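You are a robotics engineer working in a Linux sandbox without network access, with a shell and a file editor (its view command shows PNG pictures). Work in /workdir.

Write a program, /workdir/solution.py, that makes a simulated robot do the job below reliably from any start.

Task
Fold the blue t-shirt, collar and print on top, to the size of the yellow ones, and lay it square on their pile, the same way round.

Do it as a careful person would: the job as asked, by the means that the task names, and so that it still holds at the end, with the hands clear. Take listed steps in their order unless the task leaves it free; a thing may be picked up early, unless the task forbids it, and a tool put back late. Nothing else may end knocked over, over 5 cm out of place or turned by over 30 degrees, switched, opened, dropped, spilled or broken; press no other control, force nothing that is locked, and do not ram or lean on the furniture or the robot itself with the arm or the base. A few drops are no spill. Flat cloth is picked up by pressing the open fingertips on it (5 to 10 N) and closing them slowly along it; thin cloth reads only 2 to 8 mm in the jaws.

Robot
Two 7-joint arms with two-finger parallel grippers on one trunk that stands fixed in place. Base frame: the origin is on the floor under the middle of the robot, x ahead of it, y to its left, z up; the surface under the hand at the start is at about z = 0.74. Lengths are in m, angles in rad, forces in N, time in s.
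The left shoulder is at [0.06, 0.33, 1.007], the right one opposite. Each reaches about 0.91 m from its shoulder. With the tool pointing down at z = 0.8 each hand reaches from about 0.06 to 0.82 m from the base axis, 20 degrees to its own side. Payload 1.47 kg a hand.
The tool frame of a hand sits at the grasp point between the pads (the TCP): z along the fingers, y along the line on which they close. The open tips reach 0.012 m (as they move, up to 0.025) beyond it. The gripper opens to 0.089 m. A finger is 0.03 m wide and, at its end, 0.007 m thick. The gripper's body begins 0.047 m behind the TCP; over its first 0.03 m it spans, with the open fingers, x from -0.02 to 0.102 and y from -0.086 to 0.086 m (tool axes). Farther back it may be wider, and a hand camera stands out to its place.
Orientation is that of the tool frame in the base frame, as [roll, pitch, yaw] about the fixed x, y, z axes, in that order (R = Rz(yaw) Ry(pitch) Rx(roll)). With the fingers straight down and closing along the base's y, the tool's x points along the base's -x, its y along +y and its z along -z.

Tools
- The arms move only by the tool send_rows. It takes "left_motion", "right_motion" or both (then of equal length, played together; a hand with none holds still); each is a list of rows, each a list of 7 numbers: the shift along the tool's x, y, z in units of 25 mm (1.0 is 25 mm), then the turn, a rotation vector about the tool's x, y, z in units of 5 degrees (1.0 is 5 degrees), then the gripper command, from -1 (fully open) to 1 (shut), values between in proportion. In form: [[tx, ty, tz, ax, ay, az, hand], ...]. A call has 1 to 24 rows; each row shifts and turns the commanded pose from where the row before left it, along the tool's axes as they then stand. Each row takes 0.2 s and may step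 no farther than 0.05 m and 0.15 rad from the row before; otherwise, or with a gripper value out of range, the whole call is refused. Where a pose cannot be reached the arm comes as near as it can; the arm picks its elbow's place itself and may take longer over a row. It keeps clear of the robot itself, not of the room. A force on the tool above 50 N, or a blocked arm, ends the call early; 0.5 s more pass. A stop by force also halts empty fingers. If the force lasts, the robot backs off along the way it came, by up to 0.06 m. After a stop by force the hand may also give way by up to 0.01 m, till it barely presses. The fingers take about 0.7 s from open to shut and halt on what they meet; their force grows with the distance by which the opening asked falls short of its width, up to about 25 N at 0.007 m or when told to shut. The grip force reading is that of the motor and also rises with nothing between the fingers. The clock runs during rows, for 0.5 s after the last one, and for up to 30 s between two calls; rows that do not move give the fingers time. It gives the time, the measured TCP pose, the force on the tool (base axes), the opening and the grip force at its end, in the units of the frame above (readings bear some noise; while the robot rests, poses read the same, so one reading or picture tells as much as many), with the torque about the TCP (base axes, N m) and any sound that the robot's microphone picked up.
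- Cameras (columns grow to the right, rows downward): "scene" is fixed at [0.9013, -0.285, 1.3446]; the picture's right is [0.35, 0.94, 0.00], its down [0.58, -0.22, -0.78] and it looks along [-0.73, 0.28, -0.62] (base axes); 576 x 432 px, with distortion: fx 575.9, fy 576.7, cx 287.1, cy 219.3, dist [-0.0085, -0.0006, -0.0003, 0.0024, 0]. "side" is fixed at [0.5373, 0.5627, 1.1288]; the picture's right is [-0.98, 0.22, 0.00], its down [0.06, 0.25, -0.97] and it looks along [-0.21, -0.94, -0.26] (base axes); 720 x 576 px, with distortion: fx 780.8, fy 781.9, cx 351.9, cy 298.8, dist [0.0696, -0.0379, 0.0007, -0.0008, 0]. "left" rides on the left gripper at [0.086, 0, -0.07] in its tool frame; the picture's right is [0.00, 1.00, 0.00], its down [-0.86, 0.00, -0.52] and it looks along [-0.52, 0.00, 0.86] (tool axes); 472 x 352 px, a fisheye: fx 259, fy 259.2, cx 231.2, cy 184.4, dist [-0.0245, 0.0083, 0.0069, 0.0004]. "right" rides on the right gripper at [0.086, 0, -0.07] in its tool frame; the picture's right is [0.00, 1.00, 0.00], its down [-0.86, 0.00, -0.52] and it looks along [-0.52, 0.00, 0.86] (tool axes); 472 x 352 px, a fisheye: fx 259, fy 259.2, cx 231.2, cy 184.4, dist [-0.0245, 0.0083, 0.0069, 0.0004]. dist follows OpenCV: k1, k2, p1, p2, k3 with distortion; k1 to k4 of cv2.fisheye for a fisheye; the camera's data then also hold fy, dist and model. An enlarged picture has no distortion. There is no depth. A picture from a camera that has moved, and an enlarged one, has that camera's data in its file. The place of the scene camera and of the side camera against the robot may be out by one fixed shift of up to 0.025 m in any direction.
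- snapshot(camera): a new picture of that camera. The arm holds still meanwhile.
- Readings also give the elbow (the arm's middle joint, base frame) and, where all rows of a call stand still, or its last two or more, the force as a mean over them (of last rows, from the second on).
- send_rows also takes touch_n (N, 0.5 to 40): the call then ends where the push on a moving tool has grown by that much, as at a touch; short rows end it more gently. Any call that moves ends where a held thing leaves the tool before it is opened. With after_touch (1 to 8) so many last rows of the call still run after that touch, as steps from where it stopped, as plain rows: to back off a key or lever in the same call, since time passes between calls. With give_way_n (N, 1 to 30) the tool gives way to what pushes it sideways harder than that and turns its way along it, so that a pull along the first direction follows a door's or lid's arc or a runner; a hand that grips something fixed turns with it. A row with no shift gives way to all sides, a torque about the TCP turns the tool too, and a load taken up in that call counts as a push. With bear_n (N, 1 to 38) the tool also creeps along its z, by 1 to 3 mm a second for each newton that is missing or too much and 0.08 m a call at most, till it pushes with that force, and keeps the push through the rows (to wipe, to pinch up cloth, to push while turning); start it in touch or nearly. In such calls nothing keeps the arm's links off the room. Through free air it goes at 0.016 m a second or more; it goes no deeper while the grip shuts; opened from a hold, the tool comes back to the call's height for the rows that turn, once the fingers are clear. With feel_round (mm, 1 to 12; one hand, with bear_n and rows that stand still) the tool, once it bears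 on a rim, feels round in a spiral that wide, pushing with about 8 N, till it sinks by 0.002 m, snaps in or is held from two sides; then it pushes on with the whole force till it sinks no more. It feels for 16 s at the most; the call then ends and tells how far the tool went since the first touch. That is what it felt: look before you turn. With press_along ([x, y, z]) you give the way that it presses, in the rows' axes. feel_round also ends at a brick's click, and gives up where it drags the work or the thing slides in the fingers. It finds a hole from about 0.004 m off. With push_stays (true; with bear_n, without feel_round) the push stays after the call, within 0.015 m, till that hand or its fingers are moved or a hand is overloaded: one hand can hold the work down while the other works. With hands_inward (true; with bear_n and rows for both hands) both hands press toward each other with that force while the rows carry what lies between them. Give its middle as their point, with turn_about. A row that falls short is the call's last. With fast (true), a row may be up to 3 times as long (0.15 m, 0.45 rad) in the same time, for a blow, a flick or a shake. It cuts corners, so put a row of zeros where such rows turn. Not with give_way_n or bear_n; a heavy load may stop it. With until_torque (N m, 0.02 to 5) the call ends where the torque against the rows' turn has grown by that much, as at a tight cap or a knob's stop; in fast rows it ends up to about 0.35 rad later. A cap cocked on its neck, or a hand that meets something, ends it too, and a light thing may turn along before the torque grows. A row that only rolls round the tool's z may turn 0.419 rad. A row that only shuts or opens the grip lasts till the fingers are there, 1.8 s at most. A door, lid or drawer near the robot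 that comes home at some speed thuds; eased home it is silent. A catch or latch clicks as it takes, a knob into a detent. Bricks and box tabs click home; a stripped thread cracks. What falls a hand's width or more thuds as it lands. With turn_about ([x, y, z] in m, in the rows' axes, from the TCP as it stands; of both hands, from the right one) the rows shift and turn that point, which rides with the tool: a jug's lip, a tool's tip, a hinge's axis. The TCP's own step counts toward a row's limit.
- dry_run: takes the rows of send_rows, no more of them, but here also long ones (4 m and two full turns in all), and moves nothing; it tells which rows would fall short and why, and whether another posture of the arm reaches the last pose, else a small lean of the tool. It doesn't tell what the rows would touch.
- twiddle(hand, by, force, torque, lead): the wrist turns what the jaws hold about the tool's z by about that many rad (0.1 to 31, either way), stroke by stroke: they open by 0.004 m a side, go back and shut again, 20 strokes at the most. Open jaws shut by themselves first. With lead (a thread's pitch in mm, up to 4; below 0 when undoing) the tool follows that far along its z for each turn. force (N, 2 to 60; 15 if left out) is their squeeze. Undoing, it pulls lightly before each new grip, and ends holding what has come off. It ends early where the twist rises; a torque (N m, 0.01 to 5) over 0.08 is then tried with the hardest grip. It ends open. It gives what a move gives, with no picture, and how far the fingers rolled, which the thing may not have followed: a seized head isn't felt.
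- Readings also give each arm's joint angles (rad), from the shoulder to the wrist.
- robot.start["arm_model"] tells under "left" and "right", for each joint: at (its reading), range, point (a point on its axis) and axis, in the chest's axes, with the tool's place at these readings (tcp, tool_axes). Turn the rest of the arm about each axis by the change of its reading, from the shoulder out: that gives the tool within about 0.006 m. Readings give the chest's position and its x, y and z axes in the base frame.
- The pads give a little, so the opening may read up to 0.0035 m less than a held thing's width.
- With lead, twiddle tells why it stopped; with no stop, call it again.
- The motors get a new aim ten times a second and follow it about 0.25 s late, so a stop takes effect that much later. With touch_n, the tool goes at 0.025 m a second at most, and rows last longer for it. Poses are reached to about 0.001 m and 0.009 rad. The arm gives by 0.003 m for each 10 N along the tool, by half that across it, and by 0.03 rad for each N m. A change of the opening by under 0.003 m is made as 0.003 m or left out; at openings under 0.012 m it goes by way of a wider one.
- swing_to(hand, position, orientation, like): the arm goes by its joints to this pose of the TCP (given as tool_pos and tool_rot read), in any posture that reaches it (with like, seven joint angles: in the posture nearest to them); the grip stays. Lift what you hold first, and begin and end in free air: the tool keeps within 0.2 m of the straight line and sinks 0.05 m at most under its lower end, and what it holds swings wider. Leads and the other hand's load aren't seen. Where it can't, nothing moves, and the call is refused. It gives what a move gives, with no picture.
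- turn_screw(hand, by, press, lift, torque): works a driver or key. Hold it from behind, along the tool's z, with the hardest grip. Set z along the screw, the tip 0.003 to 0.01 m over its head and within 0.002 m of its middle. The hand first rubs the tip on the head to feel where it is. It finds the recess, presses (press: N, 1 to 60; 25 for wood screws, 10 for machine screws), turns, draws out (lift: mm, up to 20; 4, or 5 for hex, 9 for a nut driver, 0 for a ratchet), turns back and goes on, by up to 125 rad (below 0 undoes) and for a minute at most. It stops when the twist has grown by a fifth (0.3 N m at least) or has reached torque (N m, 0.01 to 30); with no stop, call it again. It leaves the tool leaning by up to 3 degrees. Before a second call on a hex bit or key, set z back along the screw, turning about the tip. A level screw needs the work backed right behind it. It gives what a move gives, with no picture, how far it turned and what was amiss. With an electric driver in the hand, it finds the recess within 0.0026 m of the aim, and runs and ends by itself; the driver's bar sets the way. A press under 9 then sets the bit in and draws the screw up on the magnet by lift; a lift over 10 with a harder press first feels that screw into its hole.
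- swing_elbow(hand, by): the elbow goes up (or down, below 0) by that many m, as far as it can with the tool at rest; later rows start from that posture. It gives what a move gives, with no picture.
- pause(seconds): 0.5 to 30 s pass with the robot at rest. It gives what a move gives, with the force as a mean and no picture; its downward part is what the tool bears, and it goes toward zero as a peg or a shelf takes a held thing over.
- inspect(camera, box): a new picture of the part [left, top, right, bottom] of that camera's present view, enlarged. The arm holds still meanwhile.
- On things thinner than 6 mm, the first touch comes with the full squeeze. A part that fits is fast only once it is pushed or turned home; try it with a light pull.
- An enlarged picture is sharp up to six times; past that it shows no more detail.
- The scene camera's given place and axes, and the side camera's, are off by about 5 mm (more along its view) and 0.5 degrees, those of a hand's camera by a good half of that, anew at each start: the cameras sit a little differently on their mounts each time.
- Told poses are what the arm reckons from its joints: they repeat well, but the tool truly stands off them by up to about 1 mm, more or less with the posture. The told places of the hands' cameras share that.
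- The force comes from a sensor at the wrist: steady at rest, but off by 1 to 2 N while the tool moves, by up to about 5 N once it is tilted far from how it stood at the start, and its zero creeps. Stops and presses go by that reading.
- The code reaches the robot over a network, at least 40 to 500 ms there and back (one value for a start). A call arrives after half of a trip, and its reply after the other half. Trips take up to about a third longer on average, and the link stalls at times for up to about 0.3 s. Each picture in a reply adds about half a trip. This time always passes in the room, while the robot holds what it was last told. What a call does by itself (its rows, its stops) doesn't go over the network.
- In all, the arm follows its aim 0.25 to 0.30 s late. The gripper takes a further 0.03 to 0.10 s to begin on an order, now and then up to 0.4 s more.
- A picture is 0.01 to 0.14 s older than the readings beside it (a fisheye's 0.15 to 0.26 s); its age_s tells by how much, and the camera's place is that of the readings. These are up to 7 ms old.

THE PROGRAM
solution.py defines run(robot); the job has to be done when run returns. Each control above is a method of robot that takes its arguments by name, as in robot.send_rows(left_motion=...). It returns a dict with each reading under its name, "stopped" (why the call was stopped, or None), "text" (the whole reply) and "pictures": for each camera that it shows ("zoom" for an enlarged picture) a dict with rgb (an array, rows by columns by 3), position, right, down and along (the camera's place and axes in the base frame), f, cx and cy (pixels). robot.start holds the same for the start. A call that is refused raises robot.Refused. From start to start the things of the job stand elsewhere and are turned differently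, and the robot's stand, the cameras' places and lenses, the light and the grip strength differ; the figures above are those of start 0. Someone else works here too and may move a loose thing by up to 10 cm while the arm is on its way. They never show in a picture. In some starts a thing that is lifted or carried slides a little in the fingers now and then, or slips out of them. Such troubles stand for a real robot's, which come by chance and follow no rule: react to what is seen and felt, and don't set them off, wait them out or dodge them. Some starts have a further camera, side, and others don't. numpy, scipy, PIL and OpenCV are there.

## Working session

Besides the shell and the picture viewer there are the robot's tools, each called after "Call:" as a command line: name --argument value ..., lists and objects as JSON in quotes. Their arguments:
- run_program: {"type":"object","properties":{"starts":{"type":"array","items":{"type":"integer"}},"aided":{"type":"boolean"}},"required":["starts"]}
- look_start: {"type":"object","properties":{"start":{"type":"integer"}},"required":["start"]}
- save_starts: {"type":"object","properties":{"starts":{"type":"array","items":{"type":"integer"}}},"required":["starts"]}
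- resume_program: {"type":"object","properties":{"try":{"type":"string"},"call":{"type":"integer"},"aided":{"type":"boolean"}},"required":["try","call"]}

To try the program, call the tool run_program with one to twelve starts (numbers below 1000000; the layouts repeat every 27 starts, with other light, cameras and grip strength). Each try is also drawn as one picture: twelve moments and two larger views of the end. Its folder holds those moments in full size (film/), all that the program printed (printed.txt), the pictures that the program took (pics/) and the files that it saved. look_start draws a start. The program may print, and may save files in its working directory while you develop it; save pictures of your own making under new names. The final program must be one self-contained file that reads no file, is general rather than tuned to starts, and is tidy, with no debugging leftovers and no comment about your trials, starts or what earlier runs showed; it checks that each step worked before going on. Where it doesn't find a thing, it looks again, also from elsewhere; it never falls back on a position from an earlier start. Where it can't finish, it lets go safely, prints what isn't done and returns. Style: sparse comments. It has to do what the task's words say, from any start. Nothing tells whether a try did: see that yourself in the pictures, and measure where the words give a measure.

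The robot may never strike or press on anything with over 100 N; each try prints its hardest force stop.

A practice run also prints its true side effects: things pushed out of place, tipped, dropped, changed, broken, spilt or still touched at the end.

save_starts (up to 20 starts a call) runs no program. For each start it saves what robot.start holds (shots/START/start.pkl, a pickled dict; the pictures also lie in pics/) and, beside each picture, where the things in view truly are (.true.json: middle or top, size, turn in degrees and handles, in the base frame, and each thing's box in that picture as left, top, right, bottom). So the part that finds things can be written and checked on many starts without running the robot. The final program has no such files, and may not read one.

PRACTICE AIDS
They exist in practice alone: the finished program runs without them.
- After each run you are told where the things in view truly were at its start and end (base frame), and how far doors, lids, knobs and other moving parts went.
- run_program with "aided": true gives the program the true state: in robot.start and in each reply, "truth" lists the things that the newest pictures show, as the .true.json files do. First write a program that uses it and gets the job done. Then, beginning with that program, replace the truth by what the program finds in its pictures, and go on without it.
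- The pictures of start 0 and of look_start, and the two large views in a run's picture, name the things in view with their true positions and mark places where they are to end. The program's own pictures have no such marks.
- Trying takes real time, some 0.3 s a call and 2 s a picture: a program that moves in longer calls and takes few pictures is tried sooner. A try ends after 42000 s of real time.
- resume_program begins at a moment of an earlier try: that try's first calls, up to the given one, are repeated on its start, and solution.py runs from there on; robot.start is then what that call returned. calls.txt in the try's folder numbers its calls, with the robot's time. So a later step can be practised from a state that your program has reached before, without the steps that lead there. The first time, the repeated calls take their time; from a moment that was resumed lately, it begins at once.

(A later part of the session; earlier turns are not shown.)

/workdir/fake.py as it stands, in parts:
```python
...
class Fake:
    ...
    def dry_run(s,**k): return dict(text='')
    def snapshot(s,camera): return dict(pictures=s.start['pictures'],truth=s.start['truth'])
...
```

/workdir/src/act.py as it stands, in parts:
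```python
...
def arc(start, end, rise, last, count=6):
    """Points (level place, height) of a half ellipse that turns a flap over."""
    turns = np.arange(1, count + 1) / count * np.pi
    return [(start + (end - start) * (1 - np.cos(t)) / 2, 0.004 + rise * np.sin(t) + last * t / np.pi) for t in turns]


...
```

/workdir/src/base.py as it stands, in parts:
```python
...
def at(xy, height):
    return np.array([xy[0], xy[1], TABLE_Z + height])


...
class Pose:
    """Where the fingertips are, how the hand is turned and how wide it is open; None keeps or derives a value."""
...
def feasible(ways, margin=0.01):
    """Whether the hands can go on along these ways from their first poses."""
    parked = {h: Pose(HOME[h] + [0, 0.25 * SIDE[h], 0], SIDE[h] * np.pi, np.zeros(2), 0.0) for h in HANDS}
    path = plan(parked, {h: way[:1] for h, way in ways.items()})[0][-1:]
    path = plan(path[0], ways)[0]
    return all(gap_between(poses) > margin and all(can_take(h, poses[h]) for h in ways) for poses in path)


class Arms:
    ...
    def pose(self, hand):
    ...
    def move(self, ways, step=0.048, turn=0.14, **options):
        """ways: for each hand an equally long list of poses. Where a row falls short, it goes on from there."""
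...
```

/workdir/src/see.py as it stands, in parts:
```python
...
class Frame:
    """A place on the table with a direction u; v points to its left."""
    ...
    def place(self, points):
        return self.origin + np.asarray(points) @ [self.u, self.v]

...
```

```bash
cd /workdir && sed -n 800,1190p solution.py
```

```text
                spot = middle
            hand = None
        raise Trouble(f'the {colour} cloth was not found')

    def survey(self):
        wood = np.zeros(MAP_SHAPE, bool)
        for y in (-0.3, 0.3):
            sight = self.look((0.5, y), 0.0, lean=0.42)
            wood |= sight.table()
            for colour in ('blue', 'yellow'):
                mask = biggest(getattr(sight, colour)() & hull_of(wood))
                if area(mask) > 0.01:
                    self.where[colour] = places(mask).mean(0)
        self.table = np.maximum.accumulate(hull_of(wood))
        self.measure_pile()

    def measure_pile(self, hand=None):
        sight, mask = self.find('yellow', self.pile_height or 0.03, hand)
        if self.pile_height is None:
            hand = nearer_hand(self.where['yellow'])
            second = self.look(self.where['yellow'] - [0, 0.16 * SIDE[hand]], sight.height, hand)
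            self.pile_height = height_of_print([(sight, mask), (second, biggest(second.yellow() & self.table))]) + 0.006
        sight = sight.on_level(self.pile_height - 0.014)
        pile = Parcel(sight, hull_of(biggest(sight.yellow() & self.table)))
        if not pile.face_up:
            raise Trouble('the print on the pile was not found')
        self.pile = pile

    def pile_moved(self, sight):
        sight = sight.on_level(self.pile_height - 0.006)
        return self.pile.follow(sight, biggest(sight.yellow() & self.table))

    def find_shirt(self, height=0.004, hand=None):
        sight, mask = self.find('blue', height, hand)
        floor = self.floor_at(self.where['blue'], 0.0)
        if floor:
            sight = sight.on_level(floor + height)
            mask = biggest(sight.blue() & self.table)
        return sight, mask

    def floor_at(self, xy, margin=0.03):
        return self.pile_height if (np.abs(self.pile.local(xy)) < self.pile.size / 2 + margin).all() else 0.0

    def room_for(self, outline, holds, ways):
        """The frame in which that outline lies on the table and clear of the pile, with the holds in reach."""
        free = np.minimum(depth_in(self.table) - 0.025, -depth_in(polygon(self.pile.corners())))
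        outline = line_through(outline + outline[:1], 0.03)
        outline = np.vstack([outline, (outline + outline.mean(0)) / 2, outline.mean(0)])
        origins = np.stack(np.meshgrid(np.arange(0.55, 0.9, 0.01), np.arange(-0.5, 0.5, 0.01)), -1).reshape(-1, 2)
        angles, costs = np.radians(np.arange(-30, 31, 5)), []
        for angle in angles:
            turned = Frame((0, 0), angle)
            clear = sample(free, origins[:, None] + turned.place(outline)).min(1)
            cost = ((0.045 - clear).clip(0) / 0.012) ** 2 + (angle / 0.25) ** 2 + (origins[:, 1] / 0.5) ** 2
            for hand, point, slack in holds:
                reach = arm_length(hand, origins + turned.place(point))
                cost += ((reach - 0.76).clip(0) / slack) ** 2 + ((reach - 0.6).clip(0) / 0.25) ** 2
            costs.append(cost)
        for k in np.argsort(costs, axis=None)[:300]:
            room = Frame(origins[k % len(origins)], angles[k // len(origins)])
            if feasible(ways(room), 0.02):
                self.room = room
                return room
        raise Trouble('there is no room to lay the shirt out')

    # -- gripping

    def pinch(self, grips, sight, mask, least=0.0012):
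        """Presses the open fingertips on the cloth and closes them; lets go again unless every hand has cloth."""
        arms, poses = self.arms, {h: level_grip(h, g) for h, g in grips.items()}
        floor, low = (max(self.floor_at(g.tip, margin) for g in grips.values()) for margin in (0.03, -0.01))

        def over(*heights):
            return {h: [Pose(at(p.tip, z + lowest(p)), None, p.lean) for z in heights] for h, p in poses.items()}

        travel(arms, hovering(poses, floor))
        arms.move(over(floor + 0.08, floor + 0.08))
        if any(has_moved(mask, self.picture(h, sight.height), p.tip[:2]) for h, p in poses.items()):
            return False
        arms.move(over(floor + 0.016, floor + 0.007))
        if low < floor:
            arms.move(over(low + 0.007), step=0.01, touch_n=6)
        width = max(p.width for p in poses.values())
        stopped = arms.jaws(grips, [width] * 4 + [width / 2, 0.0], bear_n=7)
        if not stopped and all(least < arms.opening(h) < 0.016 for h in grips):
            return True
        release(arms, grips, width)
        return False

    def put_down(self, held):
        room, arms = self.room, self.arms
        shift = room.place([-0.06, 0]) - np.mean([p.tip[:2] for p in held.values()], 0)
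        ways = {}
        for h, p in arms.poses().items():
            ways[h] = [Pose(at(p.tip, max(p.tip[2] - TABLE_Z, 0.3)), None, p.lean)]
            if h in held:
                ways[h] += [Pose(at(p.tip[:2] + shift - k * room.u, z), None, p.lean) for k, z in ((0.2, 0.3), (0, 0.04))]
            else:
                ways[h] += [Pose(HOME[h] + [0, 0.2 * SIDE[h], 0]), Pose()]
        arms.move(ways)
        self.where['blue'] = room.place([-0.15, 0])

    def let_go(self):
        """Lays whatever the hands hold on the free part of the table, opens them and takes them away."""
        held = {h: p for h, p in self.arms.poses().items() if self.arms.holds(h)}
        if held:
            with suppress(Trouble):
                self.put_down(held)
        with suppress(Trouble):
            self.arms.jaws(HANDS, [0.045] * 3)
            travel(self.arms, {})
        for h in HANDS:
            if self.arms.pose(h).tip[2] < HOME[h][2] - 0.03:
                with suppress(Trouble):
                    self.arms.swing(h, Pose(HOME[h], SIDE[h] * np.pi, np.zeros(2)))

    # -- the steps

    def room_for_ends(self):
        trail = [(-0.08, 0.22), (-0.27, 0.17)] if self.heaped else [(-0.22, 0.235), (-0.36, 0.17)]
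        holds = [(h, (0, 0.21 * SIDE[h]), 0.03) for h in HANDS]
        return self.room_for(both_sides([(0.03, 0.23)] + trail), holds, self.laying_by_ends)

    def laying_by_ends(self, room, span=0.42):
        drop = 0.34 if self.heaped else 0.43
        return level_pair(room, [(-drop - 0.01, drop, span), (-0.05, 0.04, span), (0, 0.012, span)])

    def lay_by_ends(self, grips, sight, mask):
        """Takes two ends of the shirt, draws them taut and lays it out; tells whether it got hold of them."""
        arms, room = self.arms, self.room_for_ends()
        if not self.pinch(grips, sight, mask):
            return False
        line = grips['left'].tip - grips['right'].tip
        span = np.linalg.norm(line) + 0.05 * self.heaped
        yaws = {h: g.yaw + room.angle + np.pi / 2 - angle_of(line) for h, g in grips.items()}
        ways = level_pair(room, [(-0.15, 0.26, span), (-0.23, 0.38 if self.heaped else 0.47, span)], yaws)
        arms.move({h: [Pose(at(g.tip, 0.08), None, g.lean)] + ways[h] for h, g in grips.items()})
        if not self.heaped:
            shake(arms, HANDS, -0.11 * room.u)
        arms.move(self.laying_by_ends(room, stretch(arms, 0.58, 3.5)), step=0.04)
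        release(arms, HANDS, 0.04)
        self.where['blue'] = room.place([-0.12, 0])
        return True

    def lay_by_one_end(self, sight, mask, misses):
        """Hangs the shirt by one end and draws that end over to the other side, which also turns it round."""
        arms, room, parcel = self.arms, self.room_for_ends(), Parcel(sight, mask)
        floor = self.floor_at(parcel.origin, 0.0)
        neck = parcel.place([-near_edge(parcel.local(parcel.points) * [-1, 1], 0.0), 0])
        end = min(farthest_apart(corners_of(mask, 0.0005)), key=lambda p: (self.floor_at(p, 0.02) != floor, p[0]))
        if lies_backward(sight, mask):
            cuffs = [extreme(parcel.points, np.array([0.0, s])) for s in (-1, 1)]
            end = max(cuffs, key=lambda p: (not self.floor_at(p, 0.02), abs(p[1] - parcel.points[:, 1].mean())))
        elif parcel.is_like(self.pile.size, 0.07, 0.75) and arm_length(nearer_hand(neck), neck) < 0.78 and misses < 3:
            end = neck
        way, side = inward(mask, end), 1 if end[1] < parcel.origin[1] else -1
        tip = end + (0.015 + 0.005 * (misses % 3) + 0.02 * (floor > 0)) * way
        line = room.place([[-0.15, side * v - 0.03] for v in (-0.24, 0.19, 0.24)])
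        hand = nearer_hand(*line) if arm_length(nearer_hand(*line), tip) < 0.77 else nearer_hand(tip)
        if not self.pinch({hand: Pose(tip, yaw_for(hand, tip, way, heading(0.0)), None, 0.04)}, sight, mask):
            return False
        up = [(tip, floor + 0.1), (no_farther(hand, parcel.origin, 0.65), 0.54), (no_farther(hand, line[0], 0.68), 0.54)]
        aside = Pose(HOME[OTHER[hand]] - [0, 0.25 * SIDE[hand], 0])
        arms.move({hand: [Pose(at(xy, z)) for xy, z in up], OTHER[hand]: [Pose(), aside, Pose()]})
        shake(arms, [hand], -0.11 * heading(azimuth(hand, line[0])))
        arms.move({hand: [Pose(at(no_farther(hand, xy, 0.78), z)) for xy, z in zip(line[1:], (0.04, 0.012))]}, step=0.04)
        release(arms, [hand], 0.04)
        self.where['blue'] = room.place([-0.15, 0])
        return True

    def lay_by_hem(self, grips, sight, mask):
        """Hangs the shirt by its hem, lays it face down and turns the corners in; tells whether it got hold of them."""
        arms = self.arms

        def yaws(room, degrees):
            return {h: room.angle + SIDE[h] * np.radians(degrees) for h in HANDS}

        def laying(room, span=0.3):
            stations = (-0.445, 0.46, 90), (-0.05, 0.04, 120), (0, 0.015, 135)
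            legs = [level_pair(room, [(u, z, span)], yaws(room, yaw)) for u, z, yaw in stations]
            return {h: [leg[h][0] for leg in legs] for h in HANDS}

        outline = [(u - 0.39, v - 0.015) for u, v in both_sides(COLLAR[2:3] + FLANK)]
        holds = [(h, (0, 0.16 * SIDE[h]), 0.03) for h in HANDS] + [(h, (0, 0.03 * SIDE[h]), 0.07) for h in HANDS]
        room = self.room_for(outline, holds, laying)
        if not self.pinch(grips, sight, mask):
            return False
        onward = unit(places(mask).mean(0) - np.mean([g.tip for g in grips.values()], 0))
        ways = level_pair(room, [(-0.22, 0.36, 0.28), (-0.22, 0.48, 0.28)], yaws(room, 90))
        arms.move({h: [Pose(at(g.tip + 0.04 * onward, 0.12))] + ways[h] for h, g in grips.items()})
        span = stretch(arms, HEM + 0.05, 2.5)
        ways = laying(room, span)
        arms.move({h: way[:1] for h, way in ways.items()}, step=0.025)
        arms.move({h: way[1:] for h, way in ways.items()}, step=0.04)
        self.where['blue'] = room.place([-0.18, 0])
        if abs(span - HEM) > 0.035:
            release(arms, HANDS)
            raise Trouble('the hem was not caught by its corners')
        for h, v in (('right', 0.0), ('left', 0.025)):
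            s = SIDE[h]
            inward_arc = arc(arms.pose(h).tip[:2], room.place([0, v]), 0.045, 0.008)
            way = [Pose(at(xy, z + 0.006), yaws(room, 150 + 15 * k)[h]) for k, (xy, z) in enumerate(inward_arc)]
            turned = feasible({h: way})
            if turned:
                arms.move({h: way}, step=0.03)
            release(arms, [h], 0.035, 0.012 * unit(room.u + (-s if turned else s) * room.v))
            if h == 'right':
                arms.move({h: [Pose(at(room.place([-0.25, -0.45]), 0.35))]})
        return True

    def two_handed(self, sight, mask, lays, misses):
        """The ways, best first, in which both hands can lay the shirt out from where it lies."""
        if lies_backward(sight, mask) or self.floor_at(self.where['blue'], 0.0):
            return []
        hem = find_hem(mask)
        options = [(self.lay_by_hem, hem_grips(mask, hem, 0.008 + 0.004 * misses))] if hem else []
        for ends in pairs_of_ends(mask, self.room, lays) if lays < 6 else []:
            if dist(*ends) > (0.2 if self.heaped else 0.32):
                options.append((self.lay_by_ends, end_grips(mask, ends, 0.026 + 0.004 * misses, self.heaped)))
        return [(lay, grips) for lay, grips in options
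                if within_reach(grips) and not any(self.floor_at(g.tip, 0.02) for g in grips.values())]

    def spread(self):
        """Lays the shirt out, as often as it takes, until it can be laid on its face by the hem."""
        lays = misses = 0
        for _ in range(12):
            sight, mask = self.find_shirt()
            self.pile_moved(sight)
            options = self.two_handed(sight, mask, lays, misses % 3)[misses // 3:]
            lay, grips = options[0] if options else (None, None)
            if not (lay(grips, sight, mask) if lay else self.lay_by_one_end(sight, mask, misses)):
                misses += 1
                continue
            if lay == self.lay_by_hem:
                return
            lays, misses, self.heaped = lays + 1 if lay else 0, 0, False
        raise Trouble('the shirt could not be spread')

    def fold_sides(self):
        """Turns over whatever lies beyond the two fold lines, until a strip is left."""
        line, misses = self.pile.size[1] / 2 - EASE, 0
        for _ in range(10):
            sight, mask = self.find_shirt()
            shirt, miss = find_collar(mask, self.room.angle)
            local = shirt.local(places(mask))
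            if area(sight.print_on(mask)) > 0.0004 or miss > 0.004 or abs(local[:, 0].max() - LENGTH) > 0.035:
                raise Trouble('the shirt does not lie flat on its face')
            flap = next_flap(local, line)
            if flap is None:
                return shirt, sight, mask
            s = np.sign(flap[1])
            start, end = shirt.place([flap - [0, s * (0.009 + 0.005 * misses)], landing(flap, local, line)])
            hand = nearer_hand(start, end)
            if not self.pinch({hand: Pose(start, yaw_for(hand, start, shirt.v, shirt.u), None, 0.032)}, sight, mask):
                misses += 1
                continue
            misses = 0
            over = arc(start, end, 0.39 * dist(start, end), 0.014)
            self.arms.move({hand: [Pose(at(xy, z)) for xy, z in over]}, step=0.03)
            release(self.arms, [hand], 0.032, -s * shirt.v * 0.02)
        raise Trouble('the sides would not stay folded')

    def fold_in_half(self):
        """Carries the shoulders over to the hem, so that the chest comes on top."""
        for attempt in range(4):
            shirt, sight, mask = self.fold_sides()
            local = shirt.local(places(mask))
            low, high = np.percentile(local[local[:, 0] < 0.06, 1], [0.5, 99.5])
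            grips = {}
            for h in HANDS:
                v = (low + high) / 2 + SIDE[h] * np.clip((high - low) / 2 - 0.018, 0.056, 0.066)
                tip = shirt.place([near_edge(local, v) + 0.015 + 0.005 * attempt, v])
                grips[h] = Pose(tip, shirt.angle + SIDE[h] * np.radians(250), -0.24 * SIDE[h] * shirt.v, 0.045)
            if self.pinch(grips, sight, mask, 0.0012 + 0.001 * (attempt < 2)):
                break
        else:
            raise Trouble('the shoulders could not be pinched')
        start = Frame(np.mean([g.tip for g in grips.values()], 0), shirt.angle)
        run = 2 * (self.pile.size[0] - shirt.local(start.origin)[0]) - 0.017
        back = 0.0  # how far to draw the strip nearer first, so that the hem is within reach
        while back < 0.16 and max(arm_length(h, g.tip + (run - back) * shirt.u) for h, g in grips.items()) > 0.835:
            back += 0.01
        first, last = start.place([[-back, 0], [run - back, -0.012]])
        stations = [(first, 0.03)] * (back > 0) + arc(first, last, 0.4 * run, 0.024, 8)
        self.arms.move(carried(grips, start, [(xy, z, shirt.angle, 0.0) for xy, z in stations]), step=0.035)
        release(self.arms, HANDS, 0.045, 0.02 * shirt.u)
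        self.where['blue'] = shirt.place([0.33 - back, 0])

    def onto_pile(self, parcel, grips):
        """Ways that hang the parcel over the far edge of the pile and lay it down from there."""
        start = Frame(np.mean([g.tip for g in grips.values()], 0), parcel.angle)
        u, v = parcel.local(start.origin)
        hang, angle = parcel.collar_end() - u, parcel.angle + wrap(self.pile.angle - parcel.angle)
        middle = (parcel.collar_end() - parcel.size[0] / 2) / 2 - 0.013
        floor, top, toe = self.floor_at(parcel.origin, 0.0), self.pile_height, 0.28
        lift = [(start.place([k, 0]), z, start.angle, toe * t) for k, z, t in
                ((0, floor + 0.04, 0), (0.05, floor + 0.15, 0.8), (0.12, top + hang + 0.04, 1))]
        lay = [(self.pile.place([u - middle + k, v - 0.005]), top + z, angle, toe * t) for k, z, t in
               ((hang + 0.015, hang + 0.035, 1), (hang + 0.012, hang, 1), (hang - 0.03, hang - 0.02, 1),
                (0.03, 0.04, 0.3), (0, 0.011, 0))]
        return carried(grips, start, lift + lay)

    def carry_over(self, parcel, sight, mask, misses):
        """Hangs the folded shirt by its fold and lays it on the pile, collar first; tells whether it got hold of it."""
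        arms, hand = self.arms, nearer_hand(self.pile.origin)
        local = parcel.local(parcel.points)
        low, high = np.percentile(local[local[:, 0] < -0.06, 1], [0.5, 99.5])

        def edge(side, inset, margin=0.06):
            v = (low + high) / 2 + side * max((high - low) / 2 - margin, 0.056)
            return parcel.place([near_edge(local, v) + inset + 0.004 * misses, v])

        def pair(far_margin):
            return {h: Pose(edge(s, 0.008) if h == hand else edge(s, 0.008, far_margin),
                            parcel.angle + s * np.radians(255), -0.24 * s * parcel.v, 0.05) for h, s in SIDE.items()}

        def follow_way(legs, step):
            arms.move({h: way[legs] for h, way in drawn_in(self.onto_pile(parcel, grips)).items()}, step=step)

        grips = pair(0.06)
        if not feasible(self.onto_pile(parcel, grips)):
            grips = pair(0.016)
        if not feasible(drawn_in(self.onto_pile(parcel, grips))):
            grips = {hand: Pose(edge(0, 0.012), yaw_for(hand, parcel.origin, parcel.u, SIDE[hand] * parcel.v), (0, 0), 0.05)}
        if not self.pinch(grips, sight, mask, 0.0012 + 0.0033 * (misses < 2)):
            return False
        follow_way(slice(4), 0.03)
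        for _ in range(3):
            check_hold(arms, grips)
            if not self.pile_moved(self.picture(hand, self.pile_height)):
                break
            follow_way(slice(3, 4), 0.03)
        follow_way(slice(4, None), 0.025)
        release(arms, grips, 0.05, -0.006 * self.pile.u)
        self.where['blue'] = self.where['yellow'] = self.pile.origin
        return True

    def check_fold(self, parcel, slack, choosy):
        laid = self.floor_at(parcel.origin, 0.0) > 0
        if laid:
            fits = parcel.is_like(self.pile.size, slack, 0.84 if choosy else 0.8)
        else:
            fits = parcel.is_like(self.pile.size - HANGING, *((0.028, 0.82) if choosy else (0.05, 0.75)))
        if not fits or (choosy and parcel.off_middle() > 0.016):
            raise Trouble('the shirt is not folded square to the size of the others')
        if laid and (parcel.sticking_out() > 0.015 or (choosy and parcel.bulge() > 0.016)):
            raise Trouble('a part of the shirt sticks out')
        if laid and parcel.motif_width < 0.85 * self.pile.motif_width:
            raise Trouble('a pleat runs across the print')

    def stack(self):
        """Lays the folded shirt on the pile, and once more where it does not lie square."""
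        eye = nearer_hand(self.pile.origin, self.where['blue'])
        self.measure_pile(eye)
        choosy, misses = self.arms.clock() < CHOOSY_UNTIL, 0
        slack = 0.022 if choosy else 0.025
        for _ in range(6):
            sight, mask = self.find_shirt(0.014, eye)
            parcel = Parcel(sight, mask)
            self.check_fold(parcel, slack, choosy)
            if parcel.lies_on(self.pile, slack):
                return
            misses = 0 if self.carry_over(parcel, sight, mask, misses) else misses + 1
        raise Trouble('the shirt does not lie square on the pile')

    def do(self):
        if self.pile is None:
            self.survey()
        self.spread()
        self.fold_in_half()
        self.stack()


def run(robot):
    job = Job(robot)
    for attempt in range(1, 11):
        try:
            job.do()
            print('The blue t-shirt lies folded on the pile.')
            return
        except Trouble as trouble:
            print(f'Attempt {attempt} failed: {trouble}.')
        finally:
            job.let_go()
        if job.arms.clock() > TRY_UNTIL:
            break
        job.heaped = job.room is None
    print('Not done: the blue t-shirt does not lie neatly folded on the pile.')
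```

```bash
cd /workdir && sed -n 120,200p runs/048_start555/calls.txt | tr '\n' ';'; echo; ls runs/048_start555/film; ls runs/048_start555/pics | wc -l; ls runs/048_start555/pics | head -140 | tr '\n' ' '; echo; cat runs/048_start554/calls.txt | tr '\n' ';'
```

```text
120 300.4 s send_rows;121 300.5 s snapshot;122 300.6 s snapshot;123 301.9 s send_rows;124 305.3 s send_rows;125 309.3 s send_rows;126 314.0 s send_rows;127 315.5 s pause;128 317.6 s send_rows;129 322.8 s send_rows;130 325.6 s send_rows;131 330.6 s send_rows;132 331.6 s pause;133 331.7 s snapshot;134 337.4 s send_rows;135 339.7 s send_rows;136 339.8 s snapshot;137 339.9 s snapshot;138 342.0 s send_rows;139 349.2 s send_rows;140 352.8 s send_rows;141 357.8 s send_rows;142 359.4 s pause;143 361.4 s send_rows;144 366.4 s send_rows;145 369.2 s send_rows;146 374.1 s send_rows;147 375.5 s swing_to;148 376.6 s pause;149 376.6 s snapshot;150 381.8 s send_rows;151 383.4 s send_rows;152 383.4 s snapshot;153 383.6 s snapshot;154 384.9 s send_rows;155 392.1 s send_rows;156 396.1 s send_rows;157 400.7 s send_rows;158 402.3 s pause;159 404.3 s send_rows;160 409.3 s send_rows;161 412.1 s send_rows;162 417.1 s send_rows;163 418.1 s pause;164 418.2 s snapshot;165 421.1 s send_rows;166 422.1 s pause;167 422.2 s snapshot;168 427.9 s send_rows;169 430.3 s send_rows;170 430.4 s snapshot;171 430.5 s snapshot;172 431.8 s send_rows;173 435.2 s send_rows;174 438.4 s send_rows;175 442.9 s send_rows;176 444.5 s pause;177 447.6 s send_rows;178 452.8 s send_rows;179 455.6 s send_rows;180 460.4 s send_rows;181 462.6 s swing_to;182 463.7 s pause;183 463.7 s snapshot;184 465.8 s send_rows;185 466.9 s pause;186 466.9 s snapshot;187 471.9 s send_rows;188 473.6 s send_rows;189 473.7 s snapshot;190 473.9 s snapshot;191 475.1 s send_rows;192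 477.9 s send_rows;193 481.3 s send_rows;194 486.5 s send_rows;195 488.0 s pause;196 489.9 s send_rows;197 495.0 s send_rows;198 497.1 s send_rows;199 502.1 s send_rows;200 503.1 s pause;
00_0s.png
01_36s.png
02_67s.png
03_116s.png
04_157s.png
05_228s.png
06_287s.png
07_402s.png
08_503s.png
09_695s.png
10_816s.png
11_945s.png
156
000_left.json 000_left.png 000_right.json 000_right.png 000_scene.json 000_scene.png 000_side.json 000_side.png 006_right.json 006_right.png 011_left.json 011_left.png 018_right.json 018_right.png 022_right.json 022_right.png 026_right.json 026_right.png 030_left.json 030_left.png 031_right.json 031_right.png 044_right.json 044_right.png 048_left.json 048_left.png 049_right.json 049_right.png 072_right.json 072_right.png 076_right.json 076_right.png 089_right.json 089_right.png 093_left.json 093_left.png 094_right.json 094_right.png 107_right.json 107_right.png 111_right.json 111_right.png 114_right.json 114_right.png 126_right.json 126_right.png 130_left.json 130_left.png 131_right.json 131_right.png 145_right.json 145_right.png 148_right.json 148_right.png 151_left.json 151_left.png 152_right.json 152_right.png 165_right.json 165_right.png 168_left.json 168_left.png 170_right.json 170_right.png 183_right.json 183_right.png 187_left.json 187_left.png 188_right.json 188_right.png 200_right.json 200_right.png 203_right.json 203_right.png 207_left.json 207_left.png 208_right.json 208_right.png 221_right.json 221_right.png 224_right.json 224_right.png 227_left.json 227_left.png 228_right.json 228_right.png 241_right.json 241_right.png 244_right.json 244_right.png 255_right.json 255_right.png 258_right.json 258_right.png 262_left.json 262_left.png 263_right.json 263_right.png 276_right.json 276_right.png 279_right.json 279_right.png 283_left.json 283_left.png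 284_right.json 284_right.png 298_right.json 298_right.png 302_left.json 302_left.png 303_right.json 303_right.png 321_right.json 321_right.png 327_right.json 327_right.png 330_right.json 330_right.png 341_right.json 341_right.png 344_left.json 344_left.png 345_right.json 345_right.png 357_right.json 357_right.png 360_left.json 360_left.png 361_right.json 361_right.png 378_right.json 378_right.png 381_right.json 381_right.png 388_right.json 388_right.png 391_right.json 391_right.png 399_right.json 399_right.png 
1 5.5 s send_rows;2 6.7 s send_rows;3 7.8 s swing_to;4 9.0 s pause;5 9.2 s snapshot;6 14.4 s send_rows;7 16.0 s swing_to;8 18.0 s swing_to;9 19.1 s pause;10 19.3 s snapshot;11 21.8 s send_rows;12 22.9 s pause;13 23.1 s snapshot;14 25.4 s send_rows;15 26.6 s pause;16 26.8 s snapshot;17 31.4 s send_rows;18 33.8 s swing_to;19 36.9 s swing_to;20 38.1 s pause;21 38.2 s snapshot;22 43.0 s send_rows;23 45.3 s send_rows;24 45.5 s snapshot;25 45.8 s snapshot;26 47.3 s send_rows;27 50.6 s send_rows;28 54.8 s send_rows;29 59.5 s send_rows;30 63.7 s send_rows;31 66.7 s send_rows;32 71.0 s send_rows;33 72.2 s pause;34 72.4 s snapshot;35 78.7 s send_rows;36 80.4 s send_rows;37 80.6 s snapshot;38 80.9 s snapshot;39 82.4 s send_rows;40 85.3 s send_rows;41 88.6 s send_rows;42 90.3 s send_rows;43 93.1 s send_rows;44 97.4 s send_rows;45 100.6 s send_rows;46 103.5 s send_rows;47 106.9 s send_rows;48 111.0 s send_rows;49 113.2 s send_rows;50 118.4 s send_rows;51 119.6 s pause;52 119.8 s snapshot;53 123.6 s send_rows;54 125.1 s send_rows;55 125.3 s snapshot;56 126.8 s send_rows;57 129.7 s send_rows;58 133.5 s send_rows;59 135.6 s send_rows;60 138.0 s send_rows;61 139.1 s pause;62 139.3 s snapshot;63 141.4 s send_rows;64 142.9 s swing_to;65 144.1 s pause;66 144.2 s snapshot;67 147.9 s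 send_rows;68 150.2 s send_rows;69 150.4 s snapshot;70 151.9 s send_rows;71 155.1 s send_rows;72 158.6 s send_rows;73 160.8 s send_rows;74 163.9 s send_rows;75 165.1 s pause;76 165.2 s snapshot;77 169.3 s send_rows;78 170.8 s send_rows;79 171.0 s snapshot;80 171.3 s snapshot;81 172.8 s send_rows;82 180.3 s send_rows;83 185.1 s send_rows;84 187.7 s send_rows;85 193.7 s send_rows;86 194.9 s pause;87 195.0 s snapshot;88 199.1 s send_rows;89 200.3 s pause;90 200.5 s snapshot;91 204.5 s send_rows;92 206.9 s send_rows;93 207.1 s snapshot;94 207.4 s snapshot;95 209.7 s send_rows;96 212.4 s send_rows;97 218.0 s send_rows;98 219.5 s send_rows;99 219.7 s snapshot;100 224.1 s send_rows;101 226.3 s send_rows;102 229.6 s send_rows;103 232.8 s swing_to;104 233.9 s pause;105 234.1 s snapshot;106 236.1 s send_rows;107 241.3 s send_rows;
```

View /workdir/runs/048_start555/film.png

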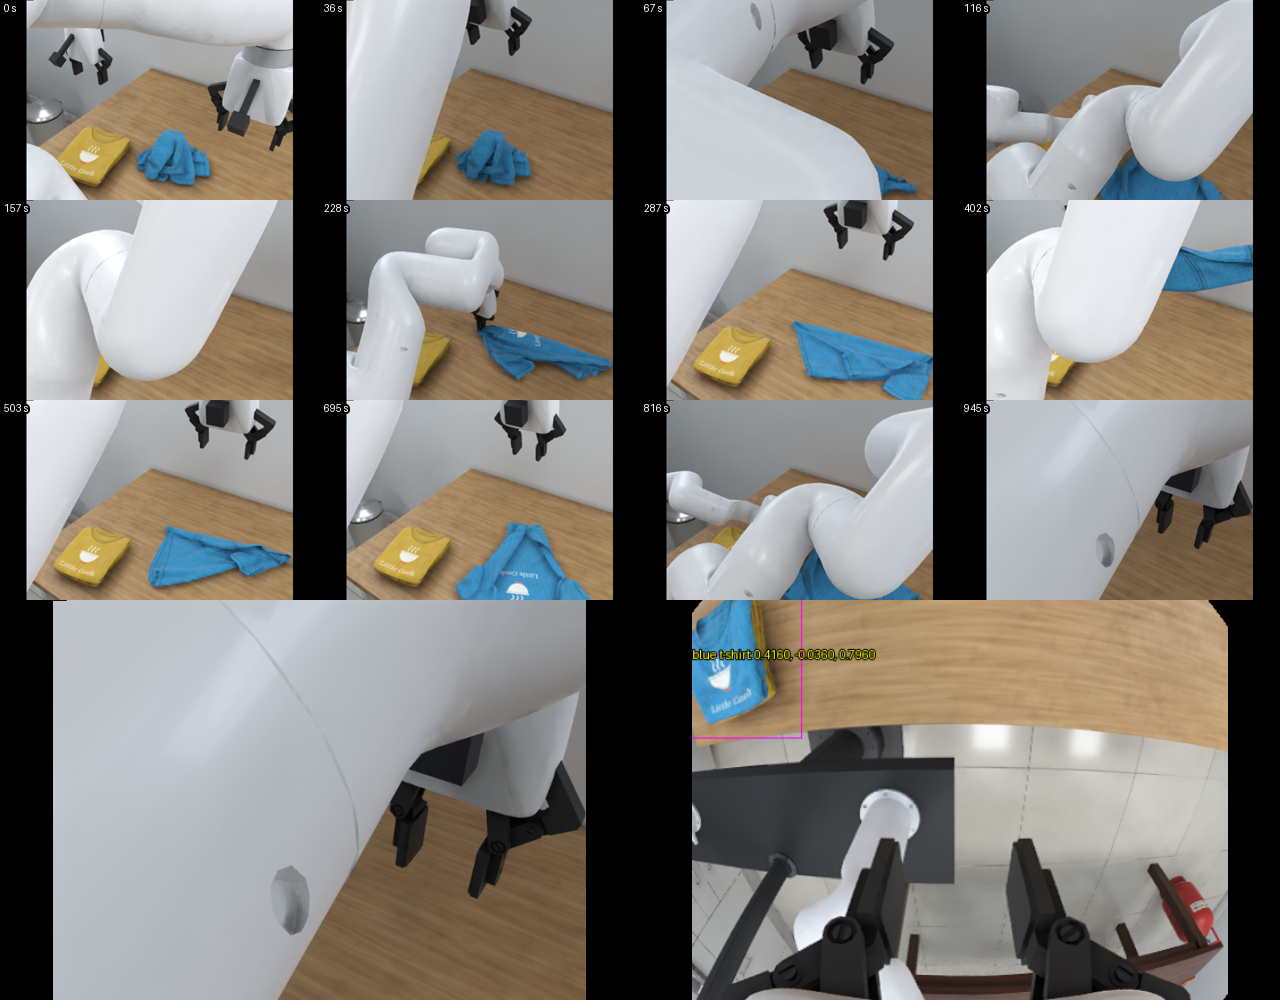

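```bash
cd /workdir && cat src/dev.py; cat build.sh final.sh; cat src/var.py
```

```text
import time, pickle, traceback, sys
_T = [time.time()]
_LOG = open('log.txt', 'w')
def say(*a):
    print(*a, file=_LOG, flush=True)
def shirt_of(r):
    t = [t for t in r.get('truth') or [] if 'blue' in t['name']]
    return t[0] if t else None
def step_name():
    f, names = sys._getframe(1), []
    while f:
        if f.f_code.co_name in STEPS: names.append(f.f_code.co_name)
        f = f.f_back
    return names[0] if names else '-'
STEPS = ('survey', 'measure_pile', 'lay_by_ends', 'lay_by_hem', 'fold_sides', 'fold_in_half', 'carry_over', 'stack', 'do', 'let_go', 'spread', 'lay_by_one_end', 'put_down')
class Logged:
    def __init__(self, robot):
        self.r, self.start, self.n = robot, robot.start, 0
        self.Refused = robot.Refused
        self.reply = None
    def __getattr__(self, name):
        def f(**kw):
            r = self.reply = getattr(self.r, name)(**kw)
            self.n += 1
            _T.append(time.time())
            g = lambda k, p='%.3f': ' '.join(p % v for v in np.atleast_1d(r[k]))
            if 'left_tool_pos' in r:
                extra = [l[:230] for l in r['text'].split('\n') if not l.startswith(('clock', 'left_', 'right_', 'chest', 'left joints', 'right joints'))]
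                n = max([len(v) for k, v in kw.items() if k.endswith('_motion')] + [0])
                side = lambda h: '%s w%.4f F%.0f q%s' % (g(h + '_tool_pos'), r[h + '_width'], np.linalg.norm(r[h + '_contact_force']), ','.join('%.1f' % r[h + '_joint angles'][k] for k in (0, 1, 6)))
                say('%3d %s %s[%d] t=%.1f real=%.0f L %s | R %s %s' % (self.n, step_name(), name[:5], n, r['clock'], _T[-1] - _T[-2], side('left'), side('right'), extra or ''))
            return r
        return f
PlainJob, PlainArms, plain_run = Job, Arms, run
class DevJob(Job):
    count = 0
    def keep(self, kind, sight, **more):
        self.count += 1
        d = dict(cam=sight.cam, tool=sight.pose.frame(), width=sight.pose.width, height=sight.height, truth=self.arms.robot.reply.get('truth'), call=self.arms.robot.n, **more)
        pickle.dump(d, open('p%02d_%s_%s.pkl' % (self.count, step_name(), kind), 'wb'))
    def picture(self, hand, height):
        s = PlainJob.picture(self, hand, height)
        if sys._getframe(1).f_code.co_name != 'look' or step_name() == 'survey':
            self.keep(hand, s)
        return s
    def find(self, colour, *a, **k):
        sight, mask = PlainJob.find(self, colour, *a, **k)
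        if colour == 'yellow':
            self.keep(colour, sight, zoom=None)
        return sight, mask
    def find_shirt(self, *a, **k):
        sight, mask = PlainJob.find_shirt(self, *a, **k)
        hand = min(HANDS, key=lambda h: dist(self.arms.pose(h).tip, sight.pose.tip))
        uv = project(sight.cam, np.c_[places(mask), np.full(mask.sum(), TABLE_Z + sight.height)])[0]
        box = [*np.maximum(uv.min(0) - 14, 0), *np.minimum(uv.max(0) + 14, [471, 351])]
        self.keep('blue', sight, zoom=self.arms.call('inspect', camera=hand, box=[int(k) for k in box])['pictures']['zoom'])
        say('FOUND blue', self.count, self.where['blue'].round(3), shirt_of(self.arms.robot.reply))
        if step_name() == 'stack':
            parcel = Parcel(sight, mask)
            laid = self.floor_at(parcel.origin, 0.0) > 0
            L = self.pile.local(parcel.points)
            say('CHECK', 'laid' if laid else 'table', (1000 * parcel.size).round(), 'fill %.2f' % parcel.fill, 'up', parcel.face_up, 'pile', (1000 * self.pile.size).round(),
                ('edges', (1000 * (np.array([L.max(0), -L.min(0)]) + CELL / 2 - self.pile.size / 2)).round().tolist(), 'angle %.1f' % np.degrees(wrap(parcel.angle - self.pile.angle))) if laid else '')
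            if V.get('fault') == ('final' if laid else 'parcel'):
                V['fault'] = None
                raise Trouble('forced')
        return sight, mask
    def fold_sides(self):
        r = PlainJob.fold_sides(self)
        if V.get('fault') == 'strip':
            V['fault'] = None
            raise Trouble('forced')
        return r
    def measure_pile(self, *a):
        PlainJob.measure_pile(self, *a)
        say('PILE', self.pile.origin.round(3), '%.1f' % np.degrees(self.pile.angle), self.pile.size.round(3), 'height %.4f' % self.pile_height)
    def room_for(self, *a):
        r = PlainJob.room_for(self, *a)
        say('ROOM', r.origin.round(3), '%.0f' % np.degrees(r.angle))
        return r
    def pinch(self, grips, *a, **k):
        ok = PlainJob.pinch(self, grips, *a, **k)
        say('PINCH', step_name(), ok, {h[0]: (g.tip.round(3).tolist(), round(float(np.degrees(g.yaw))), level_grip(h, g).lean.round(2).tolist(), self.arms.opening(h)) for h, g in grips.items()}, 'gap %.3f' % gap_between(self.arms.poses()))
        return ok
    def pile_moved(self, sight):
        r = PlainJob.pile_moved(self, sight)
        if r: say('PILE MOVED', self.pile.origin.round(3), '%.1f' % np.degrees(self.pile.angle))
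        return r
    attempt = -1
    def do(self):
        self.attempt += 1
        say('ATTEMPT', self.attempt)
        if self.attempt >= V.get('tries', 4) or self.arms.clock() > V.get('until', 800): raise RuntimeError('enough')
        try:
            if V.get('resume') and self.attempt == 0:
                travel(self.arms, {})
                self.survey()
                p = places(self.find_shirt()[1])
                self.room, self.heaped = Frame(p.mean(0), angle_of(extreme(p, heading(0.1), 0.06) - p.mean(0))), False
                say('ROOM [] 0\nROOM [] %.0f' % np.degrees(self.room.angle))
                if V['resume'] == 1: self.fold_in_half()
                return self.stack()
            PlainJob.do(self)
        except Exception:
            say(traceback.format_exc())
            raise
class DevArms(Arms):
    def move(self, ways, *a, **k):
        fault, caller = V.get('fault'), sys._getframe(1).f_code.co_name
        if isinstance(fault, tuple) and caller == fault[0] and any(map(self.holds, ways)):
            V['seen'] = V.get('seen', 0) + 1
            if V['seen'] == fault[1]:
                V['fault'] = None
                part = {h: w[:fault[2]] for h, w in ways.items()}
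                PlainArms.move(self, part, *a, **k)
                self.jaws(fault[3], [0.04] * 4)
                self.jaws(fault[3], [0.0] * 2)
                raise Trouble('forced slip')
        return PlainArms.move(self, ways, *a, **k)
PILES = [(.468,.174,-16),(.61,.265,10),(.508,.323,-14),(.552,.112,2),(.558,.152,2),(.476,.31,2),(.428,.229,-24),(.61,.046,-16),(.496,.293,18),(.639,.275,-17),(.558,.194,-19),(.371,.033,1),(.453,.194,-21),(.509,.165,2),(.494,.244,16),(.423,-.033,11),(.568,.178,10),(.518,.192,21),(.527,.181,-14),(.36,.548,9),(.632,.395,-10),(.56,.383,-11),(.548,.327,4),(.496,.275,26),(.467,.254,2),(.625,.233,-23),(.644,.185,-28)]
def run(robot):
    global Job, Arms
    if VAR: V.update(VAR.get(tuple(round(float(x), 4) for x in robot.start['pictures']['scene']['position']), {}))
    say('VAR', V)
    Job, Arms = DevJob, DevArms
    try:
        plain_run(Logged(robot))
    except Exception:
        say(traceback.format_exc()); print(traceback.format_exc()[-60:])
    for cam in ('scene', 'side'):
        if cam in robot.start.get('pictures', {}):
            robot.snapshot(camera=cam)
cd /workdir; cat src/base.py src/see.py src/act.py src/job.py src/var.py src/dev.py > solution.py
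cd /workdir; cat src/base.py src/see.py src/act.py src/job.py > solution.py

V = {'resume': 2, 'tries': 1, 'slant': 15, 'lean': 0.12}
VAR = {}
```

View /workdir/runs/048_start555/film/03_116s.png

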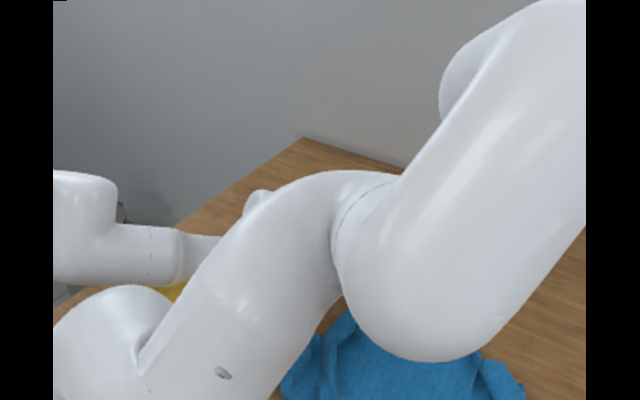

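View /workdir/runs/048_start555/film/10_816s.png

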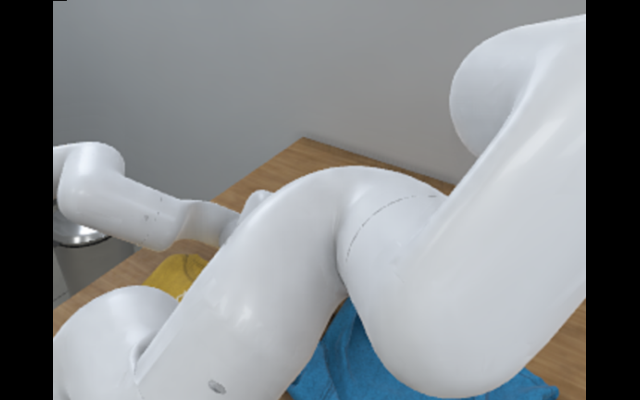

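```bash
cd /workdir && ls -d runs/*/ | awk -F'start' '{n=$2+0; if (n%27==15) print $0}' | while read d; do ls $d | grep -c log.txt | tr '\n' ' '; echo $d; done
```

```text
1 runs/010_start15/
1 runs/012_start42/
1 runs/017_start123/
1 runs/023_start177/
1 runs/025_start204/
0 runs/028_start312/
1 runs/030_start231/
1 runs/031_start231/
0 runs/038_start420/
1 runs/039_start420/
0 runs/042_start447/
0 runs/046_start474/
0 runs/048_start555/
```

```bash
cd /workdir && grep -n "ROOM\|lay_by_hem" runs/030_start231/log.txt | cut -c1-420; echo; grep -n "ROOM\|lay_by_hem" runs/025_start204/log.txt | cut -c1-420 | head -30
cat > src/diag.py <<'EOF'


def run(robot):
    log = open('log.txt', 'w')
    def say(*a): print(*a, file=log, flush=True)
    say('START', robot.start['text'])
    class Spy:
        start, Refused = robot.start, robot.Refused
        def __getattr__(self, name):
            def f(**kw):
                if name == 'send_rows':
                    say('ROWS', {k: np.round(v, 2).tolist() for k, v in kw.items()})
                    say('DRY', robot.dry_run(**{k: v for k, v in kw.items() if k.endswith('motion')})['text'])
                r = getattr(robot, name)(**kw)
                say('REPLY', name, r['text'], '\n')
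                return r
            return f
    arms = Arms(Spy())
    r = arms.pose('right')
    angle = np.radians(round((np.degrees(r.yaw) + 225) / 5) * 5)
    room = Frame(np.round(r.tip[:2] - Frame((0, 0), angle).place([-0.25, -0.45]), 2), angle)
    say('ROOM', room.origin, np.degrees(angle), np.degrees(r.yaw), r.tip)
    h = 'left'
    say('POSE', vars(arms.pose(h)))
    inward_arc = arc(arms.pose(h).tip[:2], room.place([0, 0.025]), 0.045, 0.008)
    way = [Pose(at(xy, z + 0.006), room.angle + np.radians(150 + 15 * k)) for k, (xy, z) in enumerate(inward_arc)]
    turned = feasible({h: way})
    say('turned', turned)
    try:
        if turned:
            arms.move({h: way}, step=0.03)
        say('POSE', vars(arms.pose(h)))
    except Trouble as t:
        say('TROUBLE', t)
    for cam in ('scene', 'side', 'left', 'right'):
        if cam != 'side' or True:
            try: robot.snapshot(camera=cam)
            except Exception: pass
EOF
cat src/base.py src/see.py src/act.py src/job.py src/diag.py > solution.py
```

```text
20:ROOM [ 0.6  -0.38] 0
34:ROOM [ 0.73 -0.29] 20
35: 37 lay_by_hem send_[19] t=85.6 real=4 L 0.344 -0.111 0.946 w0.0340 F0 q0.0,0.4,-1.0 | R 0.367 -0.602 0.945 w0.0344 F0 q0.0,-0.2,-2.7 
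36: 38 lay_by_hem send_[4] t=88.0 real=2 L 0.344 -0.215 0.845 w0.0340 F0 q0.5,0.8,-0.8 | R 0.368 -0.503 0.844 w0.0344 F0 q0.1,-0.2,-2.5 
37: 41 lay_by_hem send_[3] t=90.4 real=5 L 0.343 -0.213 0.772 w0.0340 F0 q0.5,0.9,-0.8 | R 0.367 -0.502 0.773 w0.0344 F1 q0.1,0.0,-2.7 
38: 42 lay_by_hem send_[6] t=98.2 real=130 L 0.345 -0.216 0.767 w0.0024 F7 q0.5,0.9,-0.8 | R 0.370 -0.502 0.767 w0.0028 F9 q0.1,0.1,-2.7 
39:PINCH lay_by_hem True {'l': ([0.344, -0.213], 49, [0.0, 0.0], 0.0024), 'r': ([0.367, -0.502], -41, [0.0, 0.0], 0.0028)} gap 0.097
40: 43 lay_by_hem send_[15] t=103.0 real=56 L 0.469 -0.224 1.233 w0.0024 F0 q0.5,0.5,-0.1 | R 0.567 -0.496 1.240 w0.0028 F0 q0.0,0.3,-2.3 
41: 44 lay_by_hem send_[6] t=105.1 real=19 L 0.462 -0.206 1.234 w0.0024 F3 q0.5,0.5,-0.1 | R 0.574 -0.514 1.241 w0.0028 F3 q-0.0,0.4,-2.4 ["stopped in row 4 (right hand): the force on the tool changed by as much as was asked; the commanded pose now lies on the row's line, as far along as the tool got"]
42: 45 lay_by_hem send_[10] t=107.9 real=26 L 0.256 -0.286 1.224 w0.0024 F2 q0.9,0.5,0.2 | R 0.364 -0.588 1.224 w0.0028 F2 q-0.0,-0.2,-2.5 
43: 46 lay_by_hem send_[18] t=112.3 real=52 L 0.672 -0.142 0.780 w0.0024 F3 q0.5,1.2,0.4 | R 0.781 -0.440 0.778 w0.0028 F3 q0.0,1.2,-1.4 
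44: 47 lay_by_hem send_[13] t=116.0 real=51 L 0.673 -0.141 0.780 w0.0024 F0 q0.5,1.2,0.4 | R 0.750 -0.345 0.783 w0.0028 F0 q0.3,1.1,0.2 
45: 48 lay_by_hem send_[7] t=118.2 real=32 L 0.673 -0.141 0.780 w0.0024 F0 q0.5,1.2,0.4 | R 0.756 -0.329 0.903 w0.0351 F0 q0.3,1.0,0.3 
46: 49 lay_by_hem send_[12] t=122.2 real=44 L 0.673 -0.141 0.780 w0.0024 F0 q0.5,1.2,0.4 | R 0.641 -0.791 1.113 w0.0351 F0 q-0.4,0.8,-0.4 
47: 50 lay_by_hem send_[17] t=126.5 real=47 L 0.699 -0.225 0.779 w0.0024 F0 q0.7,1.3,2.0 | R 0.642 -0.790 1.113 w0.0351 F0 q-0.4,0.8,-0.4 
48: 51 lay_by_hem send_[7] t=129.5 real=23 L 0.714 -0.232 0.896 w0.0349 F1 q0.6,1.2,1.9 | R 0.642 -0.790 1.113 w0.0351 F1 q-0.4,0.8,-0.4 

20:ROOM [ 0.6  -0.38] 0
34:ROOM [ 0.73 -0.29] 20
35: 37 lay_by_hem send_[19] t=83.6 real=4 L 0.345 -0.123 0.944 w0.0340 F1 q0.1,0.5,-0.9 | R 0.373 -0.616 0.944 w0.0345 F0 q-0.0,-0.2,-2.7 
36: 38 lay_by_hem send_[4] t=85.9 real=1 L 0.343 -0.226 0.845 w0.0340 F0 q0.5,0.8,-0.8 | R 0.373 -0.517 0.845 w0.0345 F0 q0.0,-0.2,-2.5 
37: 41 lay_by_hem send_[3] t=87.8 real=4 L 0.343 -0.226 0.772 w0.0340 F0 q0.5,1.0,-0.7 | R 0.373 -0.517 0.772 w0.0345 F0 q0.1,0.1,-2.7 
38: 42 lay_by_hem send_[6] t=94.9 real=77 L 0.345 -0.228 0.767 w0.0028 F8 q0.5,1.0,-0.7 | R 0.375 -0.517 0.767 w0.0032 F6 q0.1,0.1,-2.7 
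39:PINCH lay_by_hem True {'l': ([0.344, -0.225], 51, [0.0, 0.0], 0.0028), 'r': ([0.373, -0.516], -39, [0.0, 0.0], 0.0032)} gap 0.098
40: 43 lay_by_hem send_[15] t=98.8 real=42 L 0.468 -0.225 1.234 w0.0028 F2 q0.5,0.6,-0.1 | R 0.569 -0.497 1.240 w0.0032 F1 q-0.0,0.3,-2.3 
41: 44 lay_by_hem send_[6] t=100.6 real=18 L 0.462 -0.209 1.235 w0.0028 F2 q0.5,0.5,-0.1 | R 0.576 -0.513 1.240 w0.0032 F1 q-0.0,0.4,-2.3 ["stopped in row 4 (right hand): the force on the tool changed by as much as was asked; the commanded pose now lies on the row's line, as far along as the tool got"]
42: 45 lay_by_hem send_[10] t=103.5 real=30 L 0.256 -0.288 1.224 w0.0028 F1 q0.9,0.6,0.2 | R 0.364 -0.588 1.225 w0.0032 F1 q-0.1,-0.2,-2.5 
43: 46 lay_by_hem send_[18] t=107.9 real=57 L 0.673 -0.143 0.780 w0.0028 F1 q0.5,1.3,0.4 | R 0.780 -0.435 0.778 w0.0032 F1 q-0.0,1.2,-1.4 
44: 47 lay_by_hem send_[12] t=111.1 real=40 L 0.673 -0.142 0.780 w0.0028 F0 q0.5,1.3,0.4 | R 0.739 -0.314 0.783 w0.0032 F0 q0.4,1.0,0.2 
45: 48 lay_by_hem send_[7] t=113.2 real=26 L 0.673 -0.142 0.779 w0.0028 F0 q0.5,1.3,0.4 | R 0.746 -0.298 0.902 w0.0345 F0 q0.3,1.0,0.3 
46: 49 lay_by_hem send_[12] t=116.4 real=36 L 0.673 -0.143 0.780 w0.0028 F0 q0.5,1.3,0.4 | R 0.639 -0.790 1.112 w0.0345 F1 q-0.4,0.8,-0.4 
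47: 50 lay_by_hem send_[18] t=120.9 real=54 L 0.706 -0.253 0.770 w0.0028 F1 q0.7,1.5,2.1 | R 0.638 -0.791 1.112 w0.0345 F0 q-0.4,0.8,-0.4 
48: 51 lay_by_hem send_[7] t=122.4 real=18 L 0.713 -0.256 0.778 w0.0347 F2 q0.7,1.7,1.9 | R 0.638 -0.791 1.112 w0.0345 F0 q-0.4,0.8,-0.4 ['left hand out of reach, approached as far as the arm can: row 4 (row 4: the arm is stretched; short by 0.004 m and 0.0 rad)']
49: 52 lay_by_hem send_[3] t=124.7 real=13 L 0.722 -0.260 0.887 w0.0352 F2 q0.7,1.3,1.8 | R 0.638 -0.791 1.112 w0.0345 F0 q-0.4,0.8,-0.4 
```

Call:
resume_program --try "048_start555" --call 47

```text
start 555: the program ran to its end; ended at 116 s after 6 calls; force stops 0; side effects: tee pile is still touched; tee is still touched; picture: runs/049_start555/film.png
truly, at the start (base frame, m): blue t-shirt middle [0.542, -0.26, 0.772], its own corners (two of the hem, then the upper outer ends) [[0.464, -0.242, 0.741], [0.536, -0.255, 0.741], [0.561, -0.368, 0.741], [0.51, -0.171, 0.741]], the middle of its top edge [0.616, -0.305, 0.745], 21% lying open; folded yellow t-shirt middle [0.423, -0.033, 0.771], turned -79.0 degrees; folded yellow t-shirt middle [0.434, -0.021, 0.75], turned -81.0 degrees
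truly, at the end (base frame, m): blue t-shirt middle [0.56, -0.355, 0.748], its own corners (two of the hem, then the upper outer ends) [[0.723, -0.264, 0.758], [0.737, -0.289, 0.753], [0.565, -0.517, 0.748], [0.431, -0.207, 0.756]], the middle of its top edge [0.375, -0.439, 0.746], 69% lying open; folded yellow t-shirt middle [0.423, -0.033, 0.771], turned -79.0 degrees; folded yellow t-shirt middle [0.434, -0.021, 0.75], turned -81.0 degrees
```

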